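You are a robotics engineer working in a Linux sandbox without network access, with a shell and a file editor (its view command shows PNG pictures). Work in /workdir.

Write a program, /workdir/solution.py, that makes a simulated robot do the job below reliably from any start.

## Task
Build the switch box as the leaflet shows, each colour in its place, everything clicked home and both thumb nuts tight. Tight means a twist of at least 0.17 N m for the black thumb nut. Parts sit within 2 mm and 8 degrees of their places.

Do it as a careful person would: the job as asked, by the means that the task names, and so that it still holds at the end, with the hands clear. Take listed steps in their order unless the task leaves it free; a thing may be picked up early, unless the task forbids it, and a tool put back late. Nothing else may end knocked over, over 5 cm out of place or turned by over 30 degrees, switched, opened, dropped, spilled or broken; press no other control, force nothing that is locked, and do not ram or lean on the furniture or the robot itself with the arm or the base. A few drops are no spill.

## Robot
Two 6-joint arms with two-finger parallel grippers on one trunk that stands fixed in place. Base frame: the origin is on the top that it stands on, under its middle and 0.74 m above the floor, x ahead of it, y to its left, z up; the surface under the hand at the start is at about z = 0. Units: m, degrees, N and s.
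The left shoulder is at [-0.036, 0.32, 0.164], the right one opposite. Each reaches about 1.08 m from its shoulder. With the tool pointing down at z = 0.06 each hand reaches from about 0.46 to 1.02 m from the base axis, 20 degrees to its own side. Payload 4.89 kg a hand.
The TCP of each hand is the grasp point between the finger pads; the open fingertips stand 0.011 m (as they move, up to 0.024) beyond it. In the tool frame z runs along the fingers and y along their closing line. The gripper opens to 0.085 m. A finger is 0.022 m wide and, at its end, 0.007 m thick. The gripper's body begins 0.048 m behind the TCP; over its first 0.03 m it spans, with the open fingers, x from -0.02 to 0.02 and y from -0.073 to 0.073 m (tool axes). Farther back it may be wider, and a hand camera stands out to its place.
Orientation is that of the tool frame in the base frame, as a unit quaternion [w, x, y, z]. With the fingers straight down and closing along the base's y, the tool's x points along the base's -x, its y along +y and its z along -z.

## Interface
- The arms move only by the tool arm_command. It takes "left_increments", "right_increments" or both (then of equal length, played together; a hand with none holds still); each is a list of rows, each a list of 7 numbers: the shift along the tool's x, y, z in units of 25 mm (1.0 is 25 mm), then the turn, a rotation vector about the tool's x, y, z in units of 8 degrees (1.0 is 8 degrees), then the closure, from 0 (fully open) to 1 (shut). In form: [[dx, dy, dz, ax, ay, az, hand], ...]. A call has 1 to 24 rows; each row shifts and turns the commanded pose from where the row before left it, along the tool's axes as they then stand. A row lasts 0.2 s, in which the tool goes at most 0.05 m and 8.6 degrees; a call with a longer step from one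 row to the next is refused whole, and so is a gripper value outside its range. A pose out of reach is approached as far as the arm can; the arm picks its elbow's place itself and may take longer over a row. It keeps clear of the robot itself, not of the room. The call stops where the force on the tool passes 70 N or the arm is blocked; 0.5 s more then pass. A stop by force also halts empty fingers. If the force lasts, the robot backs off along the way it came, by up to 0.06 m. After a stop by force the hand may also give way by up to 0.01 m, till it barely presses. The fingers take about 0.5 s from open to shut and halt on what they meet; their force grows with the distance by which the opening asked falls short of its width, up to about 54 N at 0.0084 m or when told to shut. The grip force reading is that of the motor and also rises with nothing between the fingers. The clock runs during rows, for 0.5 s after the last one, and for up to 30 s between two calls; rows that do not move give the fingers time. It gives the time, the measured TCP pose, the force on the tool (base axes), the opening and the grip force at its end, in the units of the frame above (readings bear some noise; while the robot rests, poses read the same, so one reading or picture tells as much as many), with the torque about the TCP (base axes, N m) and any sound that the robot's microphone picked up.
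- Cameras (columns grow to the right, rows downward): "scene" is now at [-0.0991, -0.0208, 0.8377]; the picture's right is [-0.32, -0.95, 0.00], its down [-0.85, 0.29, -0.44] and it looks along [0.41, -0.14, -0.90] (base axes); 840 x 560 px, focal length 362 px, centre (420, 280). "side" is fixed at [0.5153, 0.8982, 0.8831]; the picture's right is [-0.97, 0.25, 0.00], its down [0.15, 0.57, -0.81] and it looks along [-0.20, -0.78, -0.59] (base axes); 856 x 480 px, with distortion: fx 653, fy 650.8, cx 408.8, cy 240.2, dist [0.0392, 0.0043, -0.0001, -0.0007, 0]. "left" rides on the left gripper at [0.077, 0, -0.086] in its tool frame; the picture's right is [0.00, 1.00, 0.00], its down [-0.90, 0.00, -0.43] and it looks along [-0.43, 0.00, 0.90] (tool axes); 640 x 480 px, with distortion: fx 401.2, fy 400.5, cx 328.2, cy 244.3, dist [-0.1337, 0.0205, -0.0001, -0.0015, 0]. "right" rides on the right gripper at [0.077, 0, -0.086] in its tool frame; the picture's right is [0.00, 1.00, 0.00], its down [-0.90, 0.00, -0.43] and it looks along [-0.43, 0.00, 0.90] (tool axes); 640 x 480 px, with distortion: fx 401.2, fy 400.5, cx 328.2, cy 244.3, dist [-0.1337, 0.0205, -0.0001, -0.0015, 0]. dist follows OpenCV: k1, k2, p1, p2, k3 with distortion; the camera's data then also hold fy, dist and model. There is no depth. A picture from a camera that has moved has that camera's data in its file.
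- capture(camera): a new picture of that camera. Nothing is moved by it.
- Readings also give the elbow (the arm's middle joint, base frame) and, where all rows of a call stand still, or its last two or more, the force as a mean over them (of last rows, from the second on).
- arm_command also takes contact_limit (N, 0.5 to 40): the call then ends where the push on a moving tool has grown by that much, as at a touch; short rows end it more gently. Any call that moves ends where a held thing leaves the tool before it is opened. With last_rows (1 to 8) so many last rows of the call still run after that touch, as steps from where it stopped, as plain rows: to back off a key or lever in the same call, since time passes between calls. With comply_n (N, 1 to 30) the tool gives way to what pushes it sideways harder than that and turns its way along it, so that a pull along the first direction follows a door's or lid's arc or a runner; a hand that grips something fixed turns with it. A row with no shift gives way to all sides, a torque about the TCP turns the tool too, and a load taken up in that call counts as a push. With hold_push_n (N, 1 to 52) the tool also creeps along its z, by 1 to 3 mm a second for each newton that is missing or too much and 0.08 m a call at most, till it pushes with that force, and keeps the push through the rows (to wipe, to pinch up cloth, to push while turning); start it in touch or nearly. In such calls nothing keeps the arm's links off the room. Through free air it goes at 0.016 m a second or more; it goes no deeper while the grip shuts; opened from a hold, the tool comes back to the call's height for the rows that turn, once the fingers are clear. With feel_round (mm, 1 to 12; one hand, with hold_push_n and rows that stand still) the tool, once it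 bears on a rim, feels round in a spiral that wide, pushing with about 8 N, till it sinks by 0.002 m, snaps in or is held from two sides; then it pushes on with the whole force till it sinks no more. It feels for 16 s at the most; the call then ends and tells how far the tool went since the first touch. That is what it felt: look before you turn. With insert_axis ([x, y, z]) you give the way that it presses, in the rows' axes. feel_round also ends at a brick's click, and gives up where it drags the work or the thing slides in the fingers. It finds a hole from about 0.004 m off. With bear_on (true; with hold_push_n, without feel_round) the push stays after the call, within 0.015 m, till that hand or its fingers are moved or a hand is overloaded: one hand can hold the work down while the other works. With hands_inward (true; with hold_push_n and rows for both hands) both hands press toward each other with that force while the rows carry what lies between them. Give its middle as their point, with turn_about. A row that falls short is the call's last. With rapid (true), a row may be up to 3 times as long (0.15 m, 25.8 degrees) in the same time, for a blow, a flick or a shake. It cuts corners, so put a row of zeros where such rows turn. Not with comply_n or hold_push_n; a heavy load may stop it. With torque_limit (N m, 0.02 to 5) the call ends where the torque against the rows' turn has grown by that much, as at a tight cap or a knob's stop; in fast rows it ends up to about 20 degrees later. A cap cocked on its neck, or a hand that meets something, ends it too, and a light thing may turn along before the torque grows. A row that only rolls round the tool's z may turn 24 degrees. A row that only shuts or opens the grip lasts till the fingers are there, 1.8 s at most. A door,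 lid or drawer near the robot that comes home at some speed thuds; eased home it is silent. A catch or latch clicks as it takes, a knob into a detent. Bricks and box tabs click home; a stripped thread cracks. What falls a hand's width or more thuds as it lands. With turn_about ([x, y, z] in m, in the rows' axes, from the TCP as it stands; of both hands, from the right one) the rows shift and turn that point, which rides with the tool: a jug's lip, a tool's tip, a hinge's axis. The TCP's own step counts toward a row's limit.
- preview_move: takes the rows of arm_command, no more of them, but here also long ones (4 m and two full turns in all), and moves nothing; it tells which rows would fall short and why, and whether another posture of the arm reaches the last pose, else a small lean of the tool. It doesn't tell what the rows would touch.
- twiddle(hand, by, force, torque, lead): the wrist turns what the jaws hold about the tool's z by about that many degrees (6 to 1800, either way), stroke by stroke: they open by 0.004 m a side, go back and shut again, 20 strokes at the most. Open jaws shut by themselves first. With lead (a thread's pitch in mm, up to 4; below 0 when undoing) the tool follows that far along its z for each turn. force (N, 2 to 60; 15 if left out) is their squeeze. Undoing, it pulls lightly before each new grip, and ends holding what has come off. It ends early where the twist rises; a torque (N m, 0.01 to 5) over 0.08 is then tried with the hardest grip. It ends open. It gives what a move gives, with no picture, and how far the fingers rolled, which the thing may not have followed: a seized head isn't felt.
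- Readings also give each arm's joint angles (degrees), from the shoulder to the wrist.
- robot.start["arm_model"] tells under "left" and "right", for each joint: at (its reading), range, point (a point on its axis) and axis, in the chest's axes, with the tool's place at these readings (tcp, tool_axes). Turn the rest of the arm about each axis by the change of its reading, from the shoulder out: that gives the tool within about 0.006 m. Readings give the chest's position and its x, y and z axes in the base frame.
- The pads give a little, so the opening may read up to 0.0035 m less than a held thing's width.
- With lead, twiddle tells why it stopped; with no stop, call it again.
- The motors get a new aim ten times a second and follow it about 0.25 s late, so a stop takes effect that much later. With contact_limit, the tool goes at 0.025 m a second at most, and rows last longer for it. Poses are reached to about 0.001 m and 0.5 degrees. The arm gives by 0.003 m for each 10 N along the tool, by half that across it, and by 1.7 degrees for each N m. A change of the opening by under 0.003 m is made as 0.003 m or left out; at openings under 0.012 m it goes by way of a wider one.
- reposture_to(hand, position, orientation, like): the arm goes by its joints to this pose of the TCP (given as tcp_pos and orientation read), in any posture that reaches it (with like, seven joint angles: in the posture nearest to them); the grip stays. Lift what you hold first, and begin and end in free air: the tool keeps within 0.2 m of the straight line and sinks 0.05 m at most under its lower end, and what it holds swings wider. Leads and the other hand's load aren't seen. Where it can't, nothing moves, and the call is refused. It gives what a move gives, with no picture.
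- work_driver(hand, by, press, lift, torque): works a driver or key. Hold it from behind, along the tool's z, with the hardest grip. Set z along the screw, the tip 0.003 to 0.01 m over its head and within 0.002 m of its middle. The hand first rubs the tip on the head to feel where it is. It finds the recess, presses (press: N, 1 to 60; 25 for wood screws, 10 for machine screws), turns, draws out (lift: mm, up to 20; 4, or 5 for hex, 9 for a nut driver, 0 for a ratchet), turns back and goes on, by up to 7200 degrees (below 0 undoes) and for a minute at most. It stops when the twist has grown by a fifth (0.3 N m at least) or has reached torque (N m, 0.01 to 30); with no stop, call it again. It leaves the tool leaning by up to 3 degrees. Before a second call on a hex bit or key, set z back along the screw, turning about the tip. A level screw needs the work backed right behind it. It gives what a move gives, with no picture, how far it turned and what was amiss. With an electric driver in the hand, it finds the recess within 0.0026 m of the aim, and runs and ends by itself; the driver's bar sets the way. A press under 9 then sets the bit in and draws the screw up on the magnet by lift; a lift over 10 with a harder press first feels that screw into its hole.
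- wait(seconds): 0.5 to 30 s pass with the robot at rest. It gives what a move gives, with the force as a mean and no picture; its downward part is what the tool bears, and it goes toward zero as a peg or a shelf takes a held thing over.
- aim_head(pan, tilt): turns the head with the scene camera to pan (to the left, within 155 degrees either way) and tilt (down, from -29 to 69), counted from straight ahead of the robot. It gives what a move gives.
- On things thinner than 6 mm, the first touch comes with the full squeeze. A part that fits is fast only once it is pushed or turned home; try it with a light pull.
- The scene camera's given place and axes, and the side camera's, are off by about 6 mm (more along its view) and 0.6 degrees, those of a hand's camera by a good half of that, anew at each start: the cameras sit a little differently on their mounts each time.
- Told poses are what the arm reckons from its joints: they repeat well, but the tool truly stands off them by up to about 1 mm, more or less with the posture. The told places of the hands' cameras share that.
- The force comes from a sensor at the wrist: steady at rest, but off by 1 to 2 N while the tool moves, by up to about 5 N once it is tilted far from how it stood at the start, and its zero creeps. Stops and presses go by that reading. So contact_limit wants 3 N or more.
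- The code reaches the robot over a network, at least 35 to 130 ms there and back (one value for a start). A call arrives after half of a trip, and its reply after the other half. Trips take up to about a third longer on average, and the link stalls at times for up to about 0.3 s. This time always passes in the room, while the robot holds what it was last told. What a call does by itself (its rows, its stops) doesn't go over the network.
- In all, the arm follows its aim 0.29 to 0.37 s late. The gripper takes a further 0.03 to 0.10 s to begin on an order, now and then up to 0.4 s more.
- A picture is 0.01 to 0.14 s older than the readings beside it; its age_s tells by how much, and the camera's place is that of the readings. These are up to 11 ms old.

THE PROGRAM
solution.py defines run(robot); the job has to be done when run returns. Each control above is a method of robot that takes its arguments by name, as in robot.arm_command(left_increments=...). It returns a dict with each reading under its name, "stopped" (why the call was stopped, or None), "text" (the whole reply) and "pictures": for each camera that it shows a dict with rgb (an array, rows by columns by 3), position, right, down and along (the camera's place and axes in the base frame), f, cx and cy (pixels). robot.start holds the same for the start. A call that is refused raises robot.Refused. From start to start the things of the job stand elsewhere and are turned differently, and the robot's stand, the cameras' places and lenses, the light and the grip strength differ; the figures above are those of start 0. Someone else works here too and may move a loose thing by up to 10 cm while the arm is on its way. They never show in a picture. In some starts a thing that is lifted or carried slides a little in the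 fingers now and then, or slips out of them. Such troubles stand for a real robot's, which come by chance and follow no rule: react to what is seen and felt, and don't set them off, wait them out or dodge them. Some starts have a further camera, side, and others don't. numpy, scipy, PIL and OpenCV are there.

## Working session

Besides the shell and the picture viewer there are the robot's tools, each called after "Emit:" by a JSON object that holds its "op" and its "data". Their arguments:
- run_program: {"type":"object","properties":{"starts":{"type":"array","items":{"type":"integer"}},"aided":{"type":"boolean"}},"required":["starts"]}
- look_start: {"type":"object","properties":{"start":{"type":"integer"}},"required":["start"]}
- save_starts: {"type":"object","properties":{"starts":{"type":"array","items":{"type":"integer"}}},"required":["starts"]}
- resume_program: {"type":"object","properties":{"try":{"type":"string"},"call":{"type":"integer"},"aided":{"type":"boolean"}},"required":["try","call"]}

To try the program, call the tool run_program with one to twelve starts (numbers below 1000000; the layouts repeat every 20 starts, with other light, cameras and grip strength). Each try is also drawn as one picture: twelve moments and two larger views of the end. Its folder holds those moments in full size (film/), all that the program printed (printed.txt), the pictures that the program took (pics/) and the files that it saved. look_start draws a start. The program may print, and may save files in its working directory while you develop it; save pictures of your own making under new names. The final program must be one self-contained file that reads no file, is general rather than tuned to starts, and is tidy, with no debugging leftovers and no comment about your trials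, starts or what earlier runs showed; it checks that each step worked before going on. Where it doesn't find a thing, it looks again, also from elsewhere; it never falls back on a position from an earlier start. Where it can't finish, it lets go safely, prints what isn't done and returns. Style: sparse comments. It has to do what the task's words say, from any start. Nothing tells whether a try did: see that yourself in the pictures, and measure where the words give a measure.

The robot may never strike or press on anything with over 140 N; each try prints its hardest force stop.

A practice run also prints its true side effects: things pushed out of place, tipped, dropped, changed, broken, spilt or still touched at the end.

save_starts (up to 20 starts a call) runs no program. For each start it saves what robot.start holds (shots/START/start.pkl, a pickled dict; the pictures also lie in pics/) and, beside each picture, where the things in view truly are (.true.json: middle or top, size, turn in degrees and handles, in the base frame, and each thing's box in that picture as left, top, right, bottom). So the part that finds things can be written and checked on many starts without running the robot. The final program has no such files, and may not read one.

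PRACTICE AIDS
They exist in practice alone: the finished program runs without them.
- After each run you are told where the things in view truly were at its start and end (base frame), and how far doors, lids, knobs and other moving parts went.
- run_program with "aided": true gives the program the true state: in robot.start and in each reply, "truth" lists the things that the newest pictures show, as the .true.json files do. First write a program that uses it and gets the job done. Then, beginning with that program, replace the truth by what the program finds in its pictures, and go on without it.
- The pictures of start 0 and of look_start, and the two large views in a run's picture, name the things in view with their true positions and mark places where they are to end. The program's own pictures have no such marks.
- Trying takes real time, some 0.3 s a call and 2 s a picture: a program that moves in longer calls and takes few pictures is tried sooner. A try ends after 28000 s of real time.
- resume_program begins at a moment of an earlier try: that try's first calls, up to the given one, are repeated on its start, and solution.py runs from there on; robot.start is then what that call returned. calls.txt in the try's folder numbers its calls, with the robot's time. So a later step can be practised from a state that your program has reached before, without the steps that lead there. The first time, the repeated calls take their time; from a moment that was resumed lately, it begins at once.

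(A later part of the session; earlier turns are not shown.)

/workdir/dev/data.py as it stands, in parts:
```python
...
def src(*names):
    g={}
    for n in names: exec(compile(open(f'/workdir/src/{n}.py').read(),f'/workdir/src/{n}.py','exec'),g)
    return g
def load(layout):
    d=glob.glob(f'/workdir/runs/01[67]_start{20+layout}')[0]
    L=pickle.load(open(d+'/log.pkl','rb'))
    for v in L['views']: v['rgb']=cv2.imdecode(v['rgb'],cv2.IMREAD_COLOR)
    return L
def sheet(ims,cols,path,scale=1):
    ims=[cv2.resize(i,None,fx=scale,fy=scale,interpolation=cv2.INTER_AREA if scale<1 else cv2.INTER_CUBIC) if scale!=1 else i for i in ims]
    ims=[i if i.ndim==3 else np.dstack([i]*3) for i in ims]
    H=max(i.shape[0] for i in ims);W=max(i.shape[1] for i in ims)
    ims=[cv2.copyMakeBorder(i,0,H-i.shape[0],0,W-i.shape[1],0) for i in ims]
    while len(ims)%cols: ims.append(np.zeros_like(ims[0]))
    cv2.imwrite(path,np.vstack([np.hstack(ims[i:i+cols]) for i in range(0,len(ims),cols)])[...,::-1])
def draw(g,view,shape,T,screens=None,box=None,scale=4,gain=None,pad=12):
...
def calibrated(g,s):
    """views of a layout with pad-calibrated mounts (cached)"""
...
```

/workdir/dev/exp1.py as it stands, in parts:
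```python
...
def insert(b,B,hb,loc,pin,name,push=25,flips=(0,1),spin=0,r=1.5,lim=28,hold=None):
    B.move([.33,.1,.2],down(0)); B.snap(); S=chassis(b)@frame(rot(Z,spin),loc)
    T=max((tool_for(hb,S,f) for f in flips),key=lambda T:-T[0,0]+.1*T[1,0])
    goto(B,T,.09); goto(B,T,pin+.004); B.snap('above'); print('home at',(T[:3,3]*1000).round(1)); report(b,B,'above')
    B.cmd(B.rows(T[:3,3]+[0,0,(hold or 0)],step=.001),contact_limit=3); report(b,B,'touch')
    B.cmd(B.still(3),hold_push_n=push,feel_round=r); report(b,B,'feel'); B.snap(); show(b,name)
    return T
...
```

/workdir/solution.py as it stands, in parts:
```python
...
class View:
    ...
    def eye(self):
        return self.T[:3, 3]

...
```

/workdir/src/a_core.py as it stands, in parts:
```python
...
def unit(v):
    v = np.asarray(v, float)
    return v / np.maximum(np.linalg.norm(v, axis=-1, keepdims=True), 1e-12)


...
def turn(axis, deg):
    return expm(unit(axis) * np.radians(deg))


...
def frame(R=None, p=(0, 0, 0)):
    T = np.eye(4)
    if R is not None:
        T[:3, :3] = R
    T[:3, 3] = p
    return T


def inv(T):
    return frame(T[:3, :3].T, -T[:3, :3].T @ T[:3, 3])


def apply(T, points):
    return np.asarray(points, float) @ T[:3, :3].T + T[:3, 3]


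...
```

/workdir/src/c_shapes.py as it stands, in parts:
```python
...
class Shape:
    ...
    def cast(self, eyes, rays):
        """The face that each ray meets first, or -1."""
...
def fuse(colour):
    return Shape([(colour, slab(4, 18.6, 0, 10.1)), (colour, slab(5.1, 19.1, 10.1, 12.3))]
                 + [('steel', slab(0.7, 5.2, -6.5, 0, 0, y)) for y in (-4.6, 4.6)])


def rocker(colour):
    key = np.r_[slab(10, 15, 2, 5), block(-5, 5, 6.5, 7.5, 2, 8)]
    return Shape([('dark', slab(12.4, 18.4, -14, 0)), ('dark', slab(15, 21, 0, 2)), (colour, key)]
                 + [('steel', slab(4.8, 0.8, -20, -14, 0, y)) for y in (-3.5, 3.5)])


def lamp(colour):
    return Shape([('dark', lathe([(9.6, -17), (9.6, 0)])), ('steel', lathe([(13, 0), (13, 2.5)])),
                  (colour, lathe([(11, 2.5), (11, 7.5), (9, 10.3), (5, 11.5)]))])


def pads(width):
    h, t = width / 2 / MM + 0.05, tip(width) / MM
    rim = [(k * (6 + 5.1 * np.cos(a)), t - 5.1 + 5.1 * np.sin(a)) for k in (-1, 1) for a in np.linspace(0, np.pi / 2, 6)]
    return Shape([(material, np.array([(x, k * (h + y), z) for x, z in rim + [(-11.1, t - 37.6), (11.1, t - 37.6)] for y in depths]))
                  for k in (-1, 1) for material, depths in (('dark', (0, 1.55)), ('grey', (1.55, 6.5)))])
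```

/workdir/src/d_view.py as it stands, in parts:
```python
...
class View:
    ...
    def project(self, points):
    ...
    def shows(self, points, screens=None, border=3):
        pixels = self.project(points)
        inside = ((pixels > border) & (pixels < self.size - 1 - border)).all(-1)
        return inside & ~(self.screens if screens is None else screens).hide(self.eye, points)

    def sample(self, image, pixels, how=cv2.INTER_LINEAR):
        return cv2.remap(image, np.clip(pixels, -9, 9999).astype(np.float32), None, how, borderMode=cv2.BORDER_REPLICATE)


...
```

View /workdir/tmp/m.png

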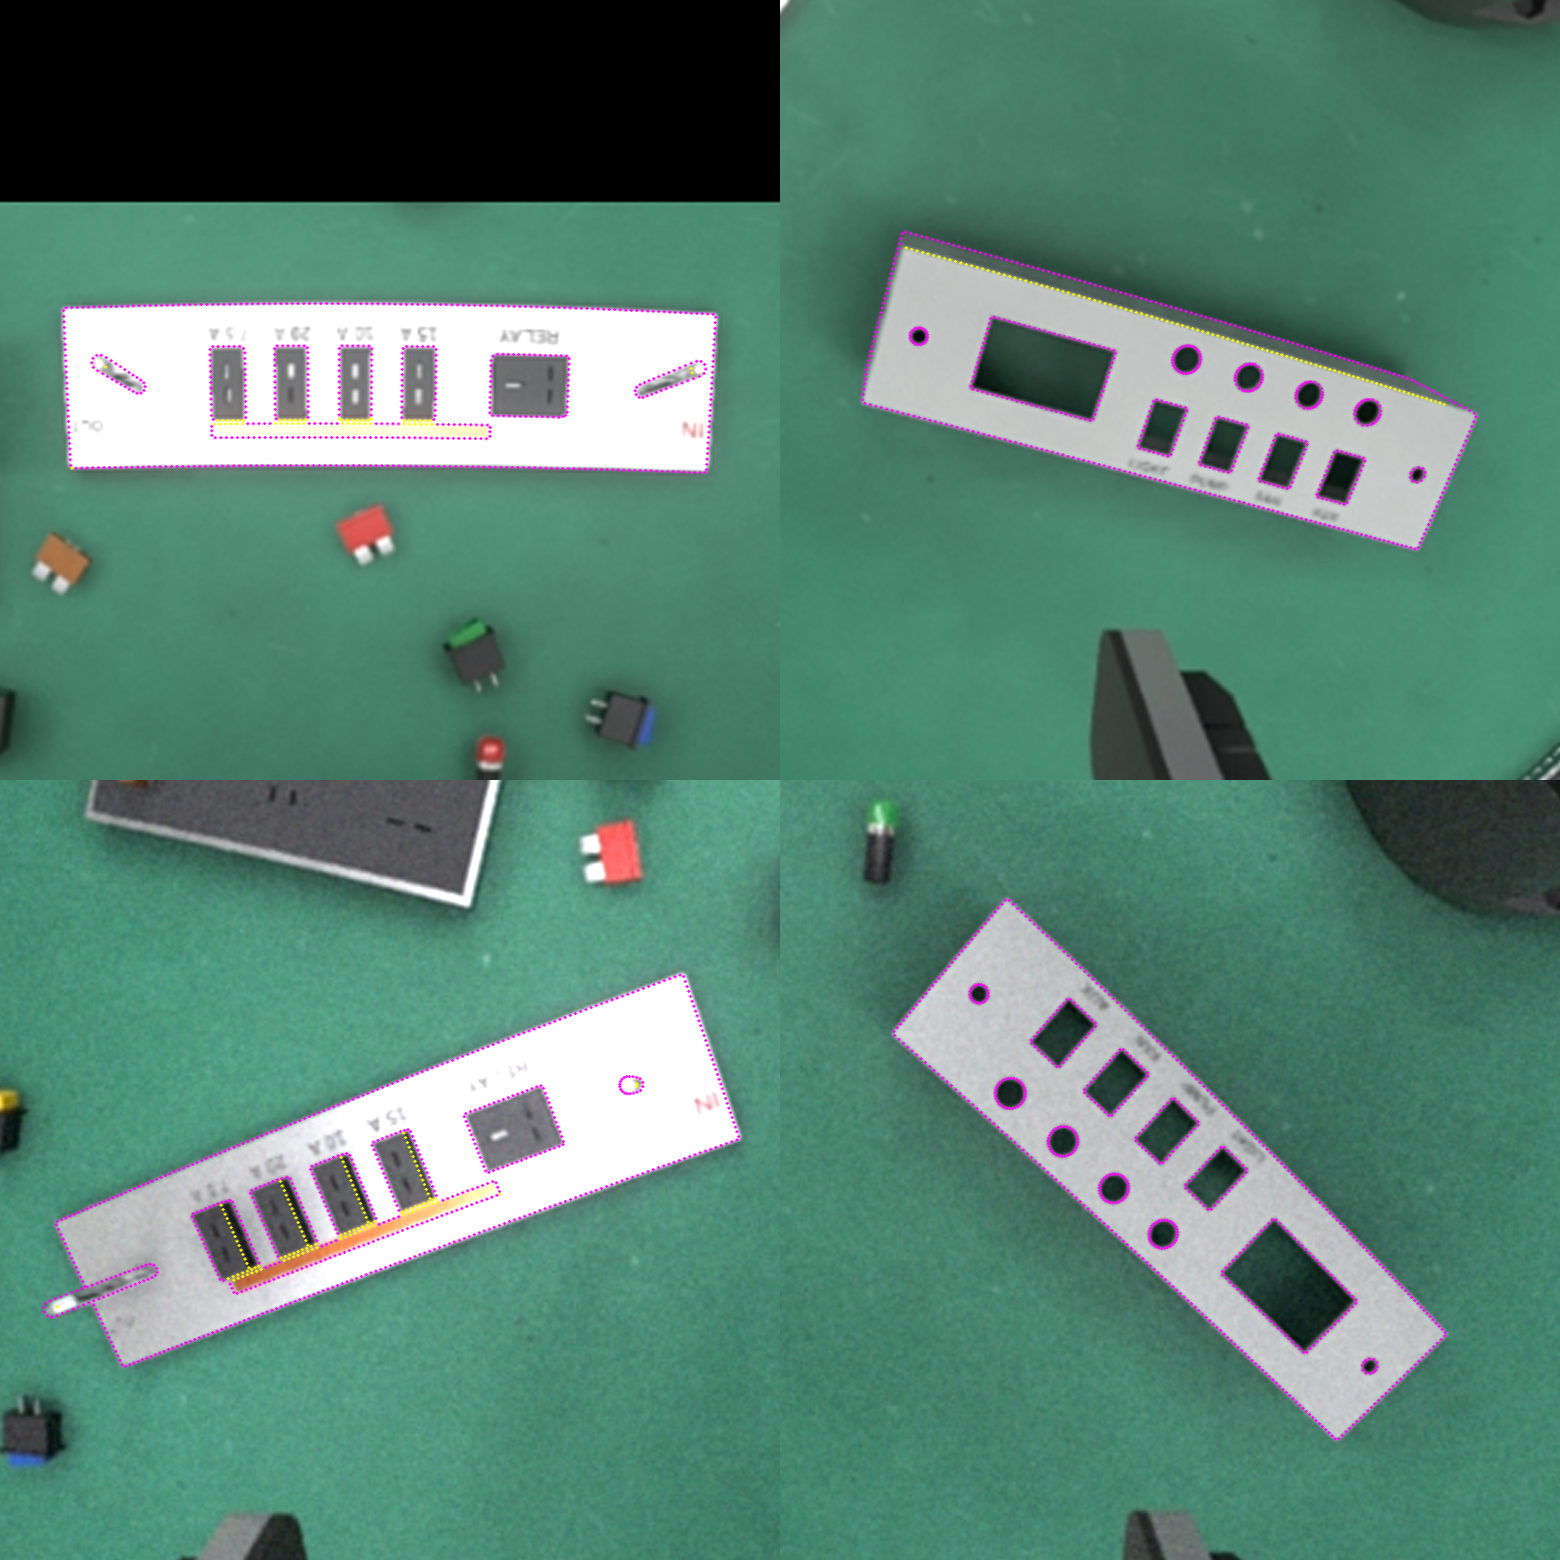

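```bash
cd /workdir; cat >> dev/data.py <<'EOF'
def truth_pose(g,t):
    """shape and rough pose from a truth entry (lying parts and upright ones)"""
    G=type('G',(),{k:staticmethod(v) if callable(v) else v for k,v in g.items() if not k.startswith('__')})
    n=t['name']; c=np.array(t['centre']); col=n.split()[0]
    if 'fuse' in n: sh=G.fuse(col)
    elif 'rocker' in n: sh=G.rocker(col)
    elif 'lamp' in n: sh=G.lamp(col)
    elif 'relay' in n: sh=G.RELAY
    elif 'nut' in n: sh=G.NUT
    elif 'volt' in n: sh=G.METER
    elif 'chassis' in n: sh=G.CHASSIS
    elif 'cover' in n: sh=G.COVER
    else: return None,None
    if 'relay' in n: R=G.turn(G.Z,t['yaw'])@G.turn(G.X,t['tilt'])
    else: R=G.turn(G.Z,t['yaw'])@G.turn(G.Y,-t['tilt'])
    return sh,G.frame(R,c-R@sh.middle)
EOF
cat > dev/t_parts.py <<'EOF'
import sys,time; sys.path.insert(0,'dev')
from data import *
g=src('a_core','b_kin','c_shapes','d_view'); globals().update(g)
np.set_printoptions(suppress=True,precision=2,linewidth=160)
for s in range(20):
    m=pickle.load(open(f'tmp/mount{s}.pkl','rb'))
    for h in('left','right'):
        if m[h+'q']<.75: print(s,h,m[h+'q'],m[h+'T'][:3,3]*1000); bad=(s,h)
L,V,m=calibrated(g,bad[0]); ims=[]
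for v in [v for v in V if v.hand==bad[1]][1:3]:
    T=v.tool; ims.append(draw(g,v,pads(v.width),T,None,(70,280,580,440),1.8,2.2))
sheet(ims,2,'tmp/m2.png')
L,V,m=calibrated(g,2); ims=[]
for t in L['truth'][2:]:
    sh,T0=truth_pose(g,t); vs=[v for v in V if v.shows(apply(T0,sh.points)).all() and v.tag=='survey']
    T,q=fit([(v,sh,np.eye(4),None) for v in vs],T0,(1,1,.3,1,1,3),4)
    vs.sort(key=lambda v:unit(T[:3,3]-v.eye)[2])
    print(t['name'],len(vs),(T[:3,3]-T0[:3,3])*1000,round(q,2)); ims.append(draw(g,vs[0],sh,T,scale=4.6,box=28))
sheet(ims,7,'tmp/m1.png')
sheet([cv2.imread('tmp/m%d.png'%k)[...,::-1].copy() for k in(1,2)],1,'tmp/m.png')
EOF
export OMP_NUM_THREADS=1 OPENBLAS_NUM_THREADS=1; time python3 dev/t_parts.py
```

```text
14 right 0.576485342695315 [1.29 1.86 4.06]
brown blade fuse 6 [-0.35 -0.24 -0.07] 0.61
red blade fuse 6 [-0.61  0.38 -0.15] 0.66
blue blade fuse 6 [ 0.18  0.08 -0.07] 0.65
yellow blade fuse 5 [ 0.19 -0.23 -0.01] 0.68
plug-in relay 6 [-0.6  -0.31 -0.15] 0.66
black thumb nut 4 [-0.62  0.53  0.15] 0.64
black thumb nut 4 [-0.02  0.52  0.11] 0.64
panel voltmeter 6 [-0.65  0.05  0.11] 0.42
red rocker switch 4 [-0.63  0.69 -0.07] 0.63
green rocker switch 6 [-1.05 -0.54 -0.49] 0.63
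yellow rocker switch 3 [-0.15  0.69  0.04] 0.72
blue rocker switch 5 [-1.39 -0.06 -0.35] 0.66
red pilot lamp 5 [-0.82  0.23 -0.1 ] 0.53
green pilot lamp 3 [-0.66  0.61  0.02] 0.3
real	0m1.588s
user	0m1.495s
sys	0m0.096s
```

View /workdir/tmp/m.png

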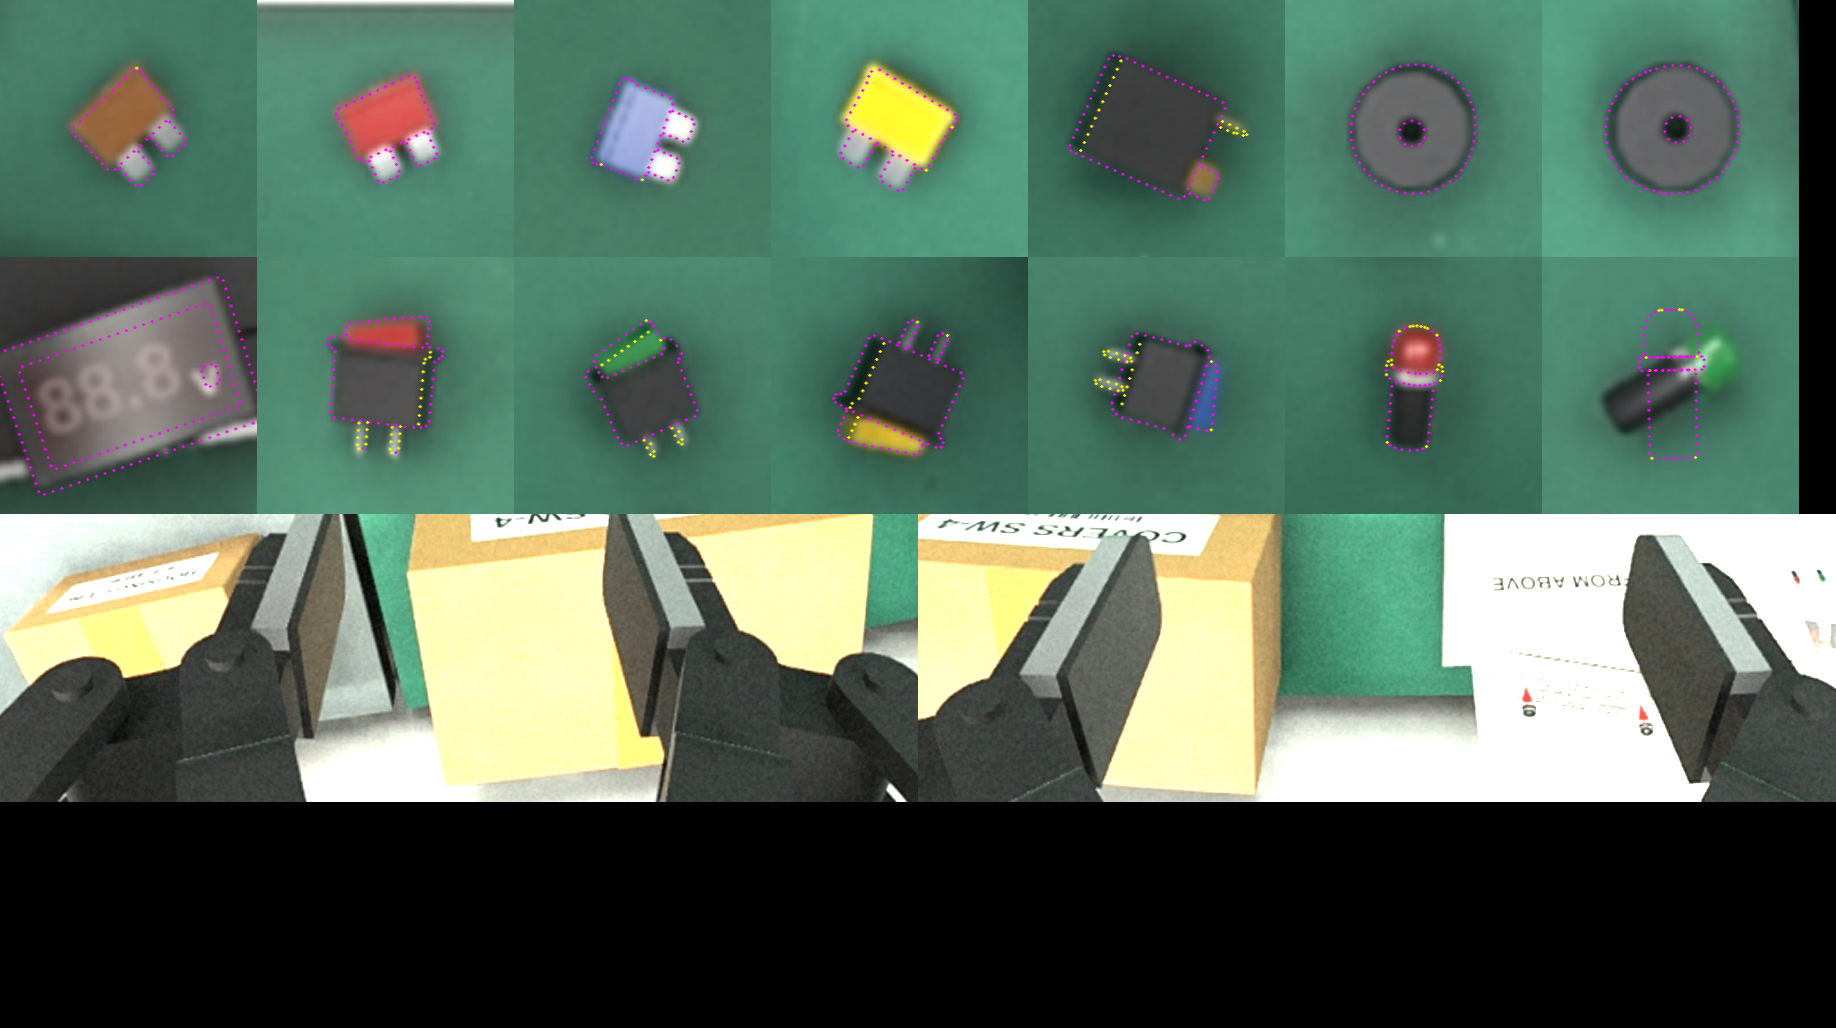

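```bash
cd /workdir; cat > dev/t_col.py <<'EOF'
import sys,time; sys.path.insert(0,'dev')
from data import *
g=src('a_core','b_kin','c_shapes','d_view'); globals().update(g)
np.set_printoptions(suppress=True,precision=2,linewidth=160)
D={}; GT={}
for s in range(20):
    L,V,m=calibrated(g,s); ref={}; GT[s]=[]
    for h in('left','right'):
        px=np.concatenate([v.rgb[::8,::8].reshape(-1,3) for v in V if v.hand==h and v.tag=='survey']).astype(float)
        ok=(px[:,1]>1.25*px[:,0])&(px[:,1]>1.03*px[:,2]); ref[h]=np.median(px[ok],0)
        D.setdefault('mat',[]).append(px[ok][::40]/ref[h])
    print(s,ref['left'],ref['left']/ref['left'][1],ref['right'],ref['right']/ref['right'][1])
    for t in L['truth']:
        sh,T0=truth_pose(g,t)
        vs=[v for v in V if v.shows(apply(T0,sh.points)).mean()>.9 and v.tag=='survey']
        if not vs: continue
        sights=[(v,sh,np.eye(4),None) for v in vs]
        if 'lamp' in t['name']:
            c=apply(T0,sh.middle); best=[]
            for a in range(0,360,30):
                R=turn(Z,a)@turn(Y,-84); best.append(fit(sights[:3],frame(R,c-R@sh.middle),(1,1,.3,1,1,12),6,(2,1.5)))
            T0=max(best,key=lambda b:b[1])[0]
        T,q=fit(sights,T0,(1,1,.3,1,1,3),4); GT[s].append((t['name'],T,q))
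        if q<.45 or t['tilt'] not in(0,84,87,90): continue
        for v in vs:
            T1,_=fit([(v,sh,np.eye(4),None)],T,(1,1,.1,.1,.1,1),0,(2,1))
            P=np.random.default_rng(0).uniform(-1,1,(200,3))*sh.size/2+sh.middle; eye=apply(inv(T1),v.eye)
            f=sh.cast(eye,P-eye); ok=f>=0
            for d in((1,0,0),(-1,0,0),(0,1,0),(0,-1,0)):
                ok&=sh.materials[sh.cast(eye,P+T1[:3,:3].T@np.array(d)*.0012-eye)]==sh.materials[f]
            col=v.sample(v.rgb,v.project(apply(T1,P))[None])[0]/ref[v.hand]; up=(sh.normals[f]@T1[:3,:3].T)[:,2]>.5
            for mt in set(sh.materials[f[ok]]):
                for u in(0,1):
                    k=ok&(sh.materials[f]==mt)&((up==u) if mt=='dark' else u==1)
                    if k.any(): D.setdefault(mt if u else 'side',[]).append(col[k][:25])
pickle.dump(GT,open('tmp/gt.pkl','wb'))
D={k:np.concatenate(v) for k,v in D.items()}; pickle.dump(D,open('tmp/col.pkl','wb'))
EOF
export OMP_NUM_THREADS=1 OPENBLAS_NUM_THREADS=1; time python3 dev/t_col.py; cat > dev/t_col2.py <<'EOF'
import pickle,numpy as np,cv2
D=pickle.load(open('tmp/col.pkl','rb')); W=np.array([.5,1,.8])
np.set_printoptions(suppress=True,precision=2,linewidth=160)
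ims=[np.full((800,800,3),255,np.uint8) for _ in range(2)]
C=dict(mat=(0,120,120),dark=(60,60,60),side=(0,0,0),red=(255,0,0),yellow=(220,200,0),blue=(0,0,255),green=(0,220,0),brown=(150,80,0),steel=(170,170,170),grey=(200,150,200),brass=(255,140,0),wine=(160,0,100),black=(0,0,90),hole=(0,255,255),stud=(255,200,200))
for k,c in D.items():
    c=c*W; v=c.mean(1); a=(c[:,0]-c[:,1])/(v+.1); b=((c[:,0]+c[:,1])/2-c[:,2])/(v+.1)
    print(k,len(c),'logv',np.percentile(np.log(v+.1),[2,16,50,84,98]),'a',np.percentile(a,[2,16,50,84,98]),'b',np.percentile(b,[2,16,50,84,98]))
    for i in np.random.permutation(len(c))[:500]:
        cv2.circle(ims[0],(int(330+a[i]*230),int(430-b[i]*230)),2,C[k][::-1],-1); cv2.circle(ims[1],(int(330+a[i]*230),int(400-np.log(v[i]+.1)*200)),2,C[k][::-1],-1)
cv2.imwrite('tmp/m.png',np.hstack(ims))
EOF
python3 dev/t_col2.py
```

```text
0 [ 66. 126. 106.] [0.52 1.   0.84] [ 67. 119.  97.] [0.56 1.   0.82]
1 [ 59. 111.  94.] [0.53 1.   0.85] [ 61. 113.  94.] [0.54 1.   0.83]
2 [ 63. 118.  98.] [0.53 1.   0.83] [ 77. 138. 112.] [0.56 1.   0.81]
3 [ 70. 129. 110.] [0.54 1.   0.85] [ 56. 109.  93.] [0.51 1.   0.85]
4 [ 51. 102.  89.] [0.5  1.   0.87] [ 63. 120. 105.] [0.53 1.   0.88]
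5 [ 65. 119.  98.] [0.55 1.   0.82] [ 56. 107.  89.] [0.52 1.   0.83]
6 [ 52. 100.  85.] [0.52 1.   0.85] [ 61. 114.  96.] [0.54 1.   0.84]
7 [ 51. 101.  88.] [0.5  1.   0.87] [ 56. 109.  93.] [0.51 1.   0.85]
8 [ 60. 106.  87.] [0.57 1.   0.82] [ 64. 116.  96.] [0.55 1.   0.83]
9 [44. 84. 70.] [0.52 1.   0.83] [ 56. 106.  91.] [0.53 1.   0.86]
10 [ 60. 116. 100.] [0.52 1.   0.86] [ 64. 121. 105.] [0.53 1.   0.87]
11 [ 57. 107.  90.] [0.53 1.   0.84] [49. 97. 82.] [0.51 1.   0.85]
12 [ 64. 116.  92.] [0.55 1.   0.79] [ 67. 122. 100.] [0.55 1.   0.82]
13 [ 54. 103.  91.] [0.52 1.   0.88] [ 53. 105.  93.] [0.5  1.   0.89]
14 [ 64. 119.  98.] [0.54 1.   0.82] [ 59. 111.  89.] [0.53 1.   0.8 ]
15 [ 70. 127. 105.] [0.55 1.   0.83] [ 62. 114.  94.] [0.54 1.   0.82]
16 [46. 90. 75.] [0.51 1.   0.83] [50. 97. 80.] [0.52 1.   0.82]
17 [ 59. 108.  88.] [0.55 1.   0.81] [ 70. 128. 107.] [0.55 1.   0.84]
18 [ 62. 116.  95.] [0.53 1.   0.82] [ 74. 119.  92.] [0.62 1.   0.77]
19 [ 60. 111.  92.] [0.54 1.   0.83] [ 55. 107.  92.] [0.51 1.   0.86]
mat 15005 logv [-0.84 -0.29 -0.14 -0.05  0.03] a [-0.65 -0.61 -0.57 -0.53 -0.31] b [-0.08 -0.07 -0.06 -0.04 -0.01]
steel 9764 logv [-0.4   0.14  0.43  0.76  0.85] a [-0.34 -0.14 -0.09 -0.05  0.06] b [-0.07 -0.02  0.    0.05  0.13]
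side 11401 logv [-1.64 -1.36 -1.01 -0.71 -0.38] a [-0.63 -0.48 -0.29 -0.13  0.03] b [-0.13 -0.08 -0.04 -0.01  0.24]
dark 23620 logv [-0.95 -0.7  -0.48 -0.25 -0.01] a [-0.31 -0.13 -0.08 -0.05  0.  ] b [-0.06 -0.03 -0.01  0.    0.09]
brown 2649 logv [-0.66 -0.18 -0.05  0.15  0.63] a [-0.01  0.13  0.29  0.37  0.41] b [0.12 0.31 0.48 0.59 0.64]
stud 191 logv [-0.44 -0.13  0.18  0.5   0.76] a [-0.31 -0.12 -0.09 -0.07 -0.05] b [-0.05 -0.03 -0.01  0.    0.03]
grey 650 logv [-0.24  0.3   0.44  0.5   0.59] a [-0.17 -0.11 -0.09 -0.08 -0.06] b [-0.02 -0.01 -0.    0.01  0.02]
hole 624 logv [-1.79 -1.32 -0.89 -0.64 -0.29] a [-0.57 -0.49 -0.42 -0.15 -0.09] b [-0.1  -0.06 -0.04 -0.01  0.02]
blue 3922 logv [-0.7  -0.21  0.01  0.22  0.48] a [-0.56 -0.43 -0.37 -0.23 -0.15] b [-1.01 -0.93 -0.79 -0.5  -0.29]
yellow 4190 logv [-0.44  0.12  0.33  0.44  0.65] a [-0.1   0.02  0.08  0.13  0.16] b [0.29 0.6  0.84 1.02 1.11]
brass 594 logv [-0.86 -0.17  0.08  0.53  0.73] a [-0.33 -0.05  0.12  0.17  0.2 ] b [0.05 0.34 0.48 0.53 0.57]
black 496 logv [-2.25 -2.07 -1.64 -1.13 -0.63] a [-0.34 -0.19 -0.08 -0.01  0.07] b [-0.13 -0.07 -0.01  0.08  0.21]
wine 1075 logv [-0.91 -0.71 -0.31  0.29  0.69] a [-0.08 -0.03  0.11  0.2   0.28] b [-0.01  0.01  0.09  0.13  0.16]
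red 6230 logv [-0.73 -0.32 -0.11  0.13  0.42] a [0.23 0.53 0.83 1.11 1.27] b [0.18 0.33 0.49 0.63 0.71]
green 3551 logv [-0.81 -0.4  -0.15  0.06  0.35] a [-1.05 -0.88 -0.75 -0.55 -0.35] b [0.07 0.13 0.18 0.22 0.25]
real	0m36.644s
user	0m36.203s
sys	0m0.432s
```

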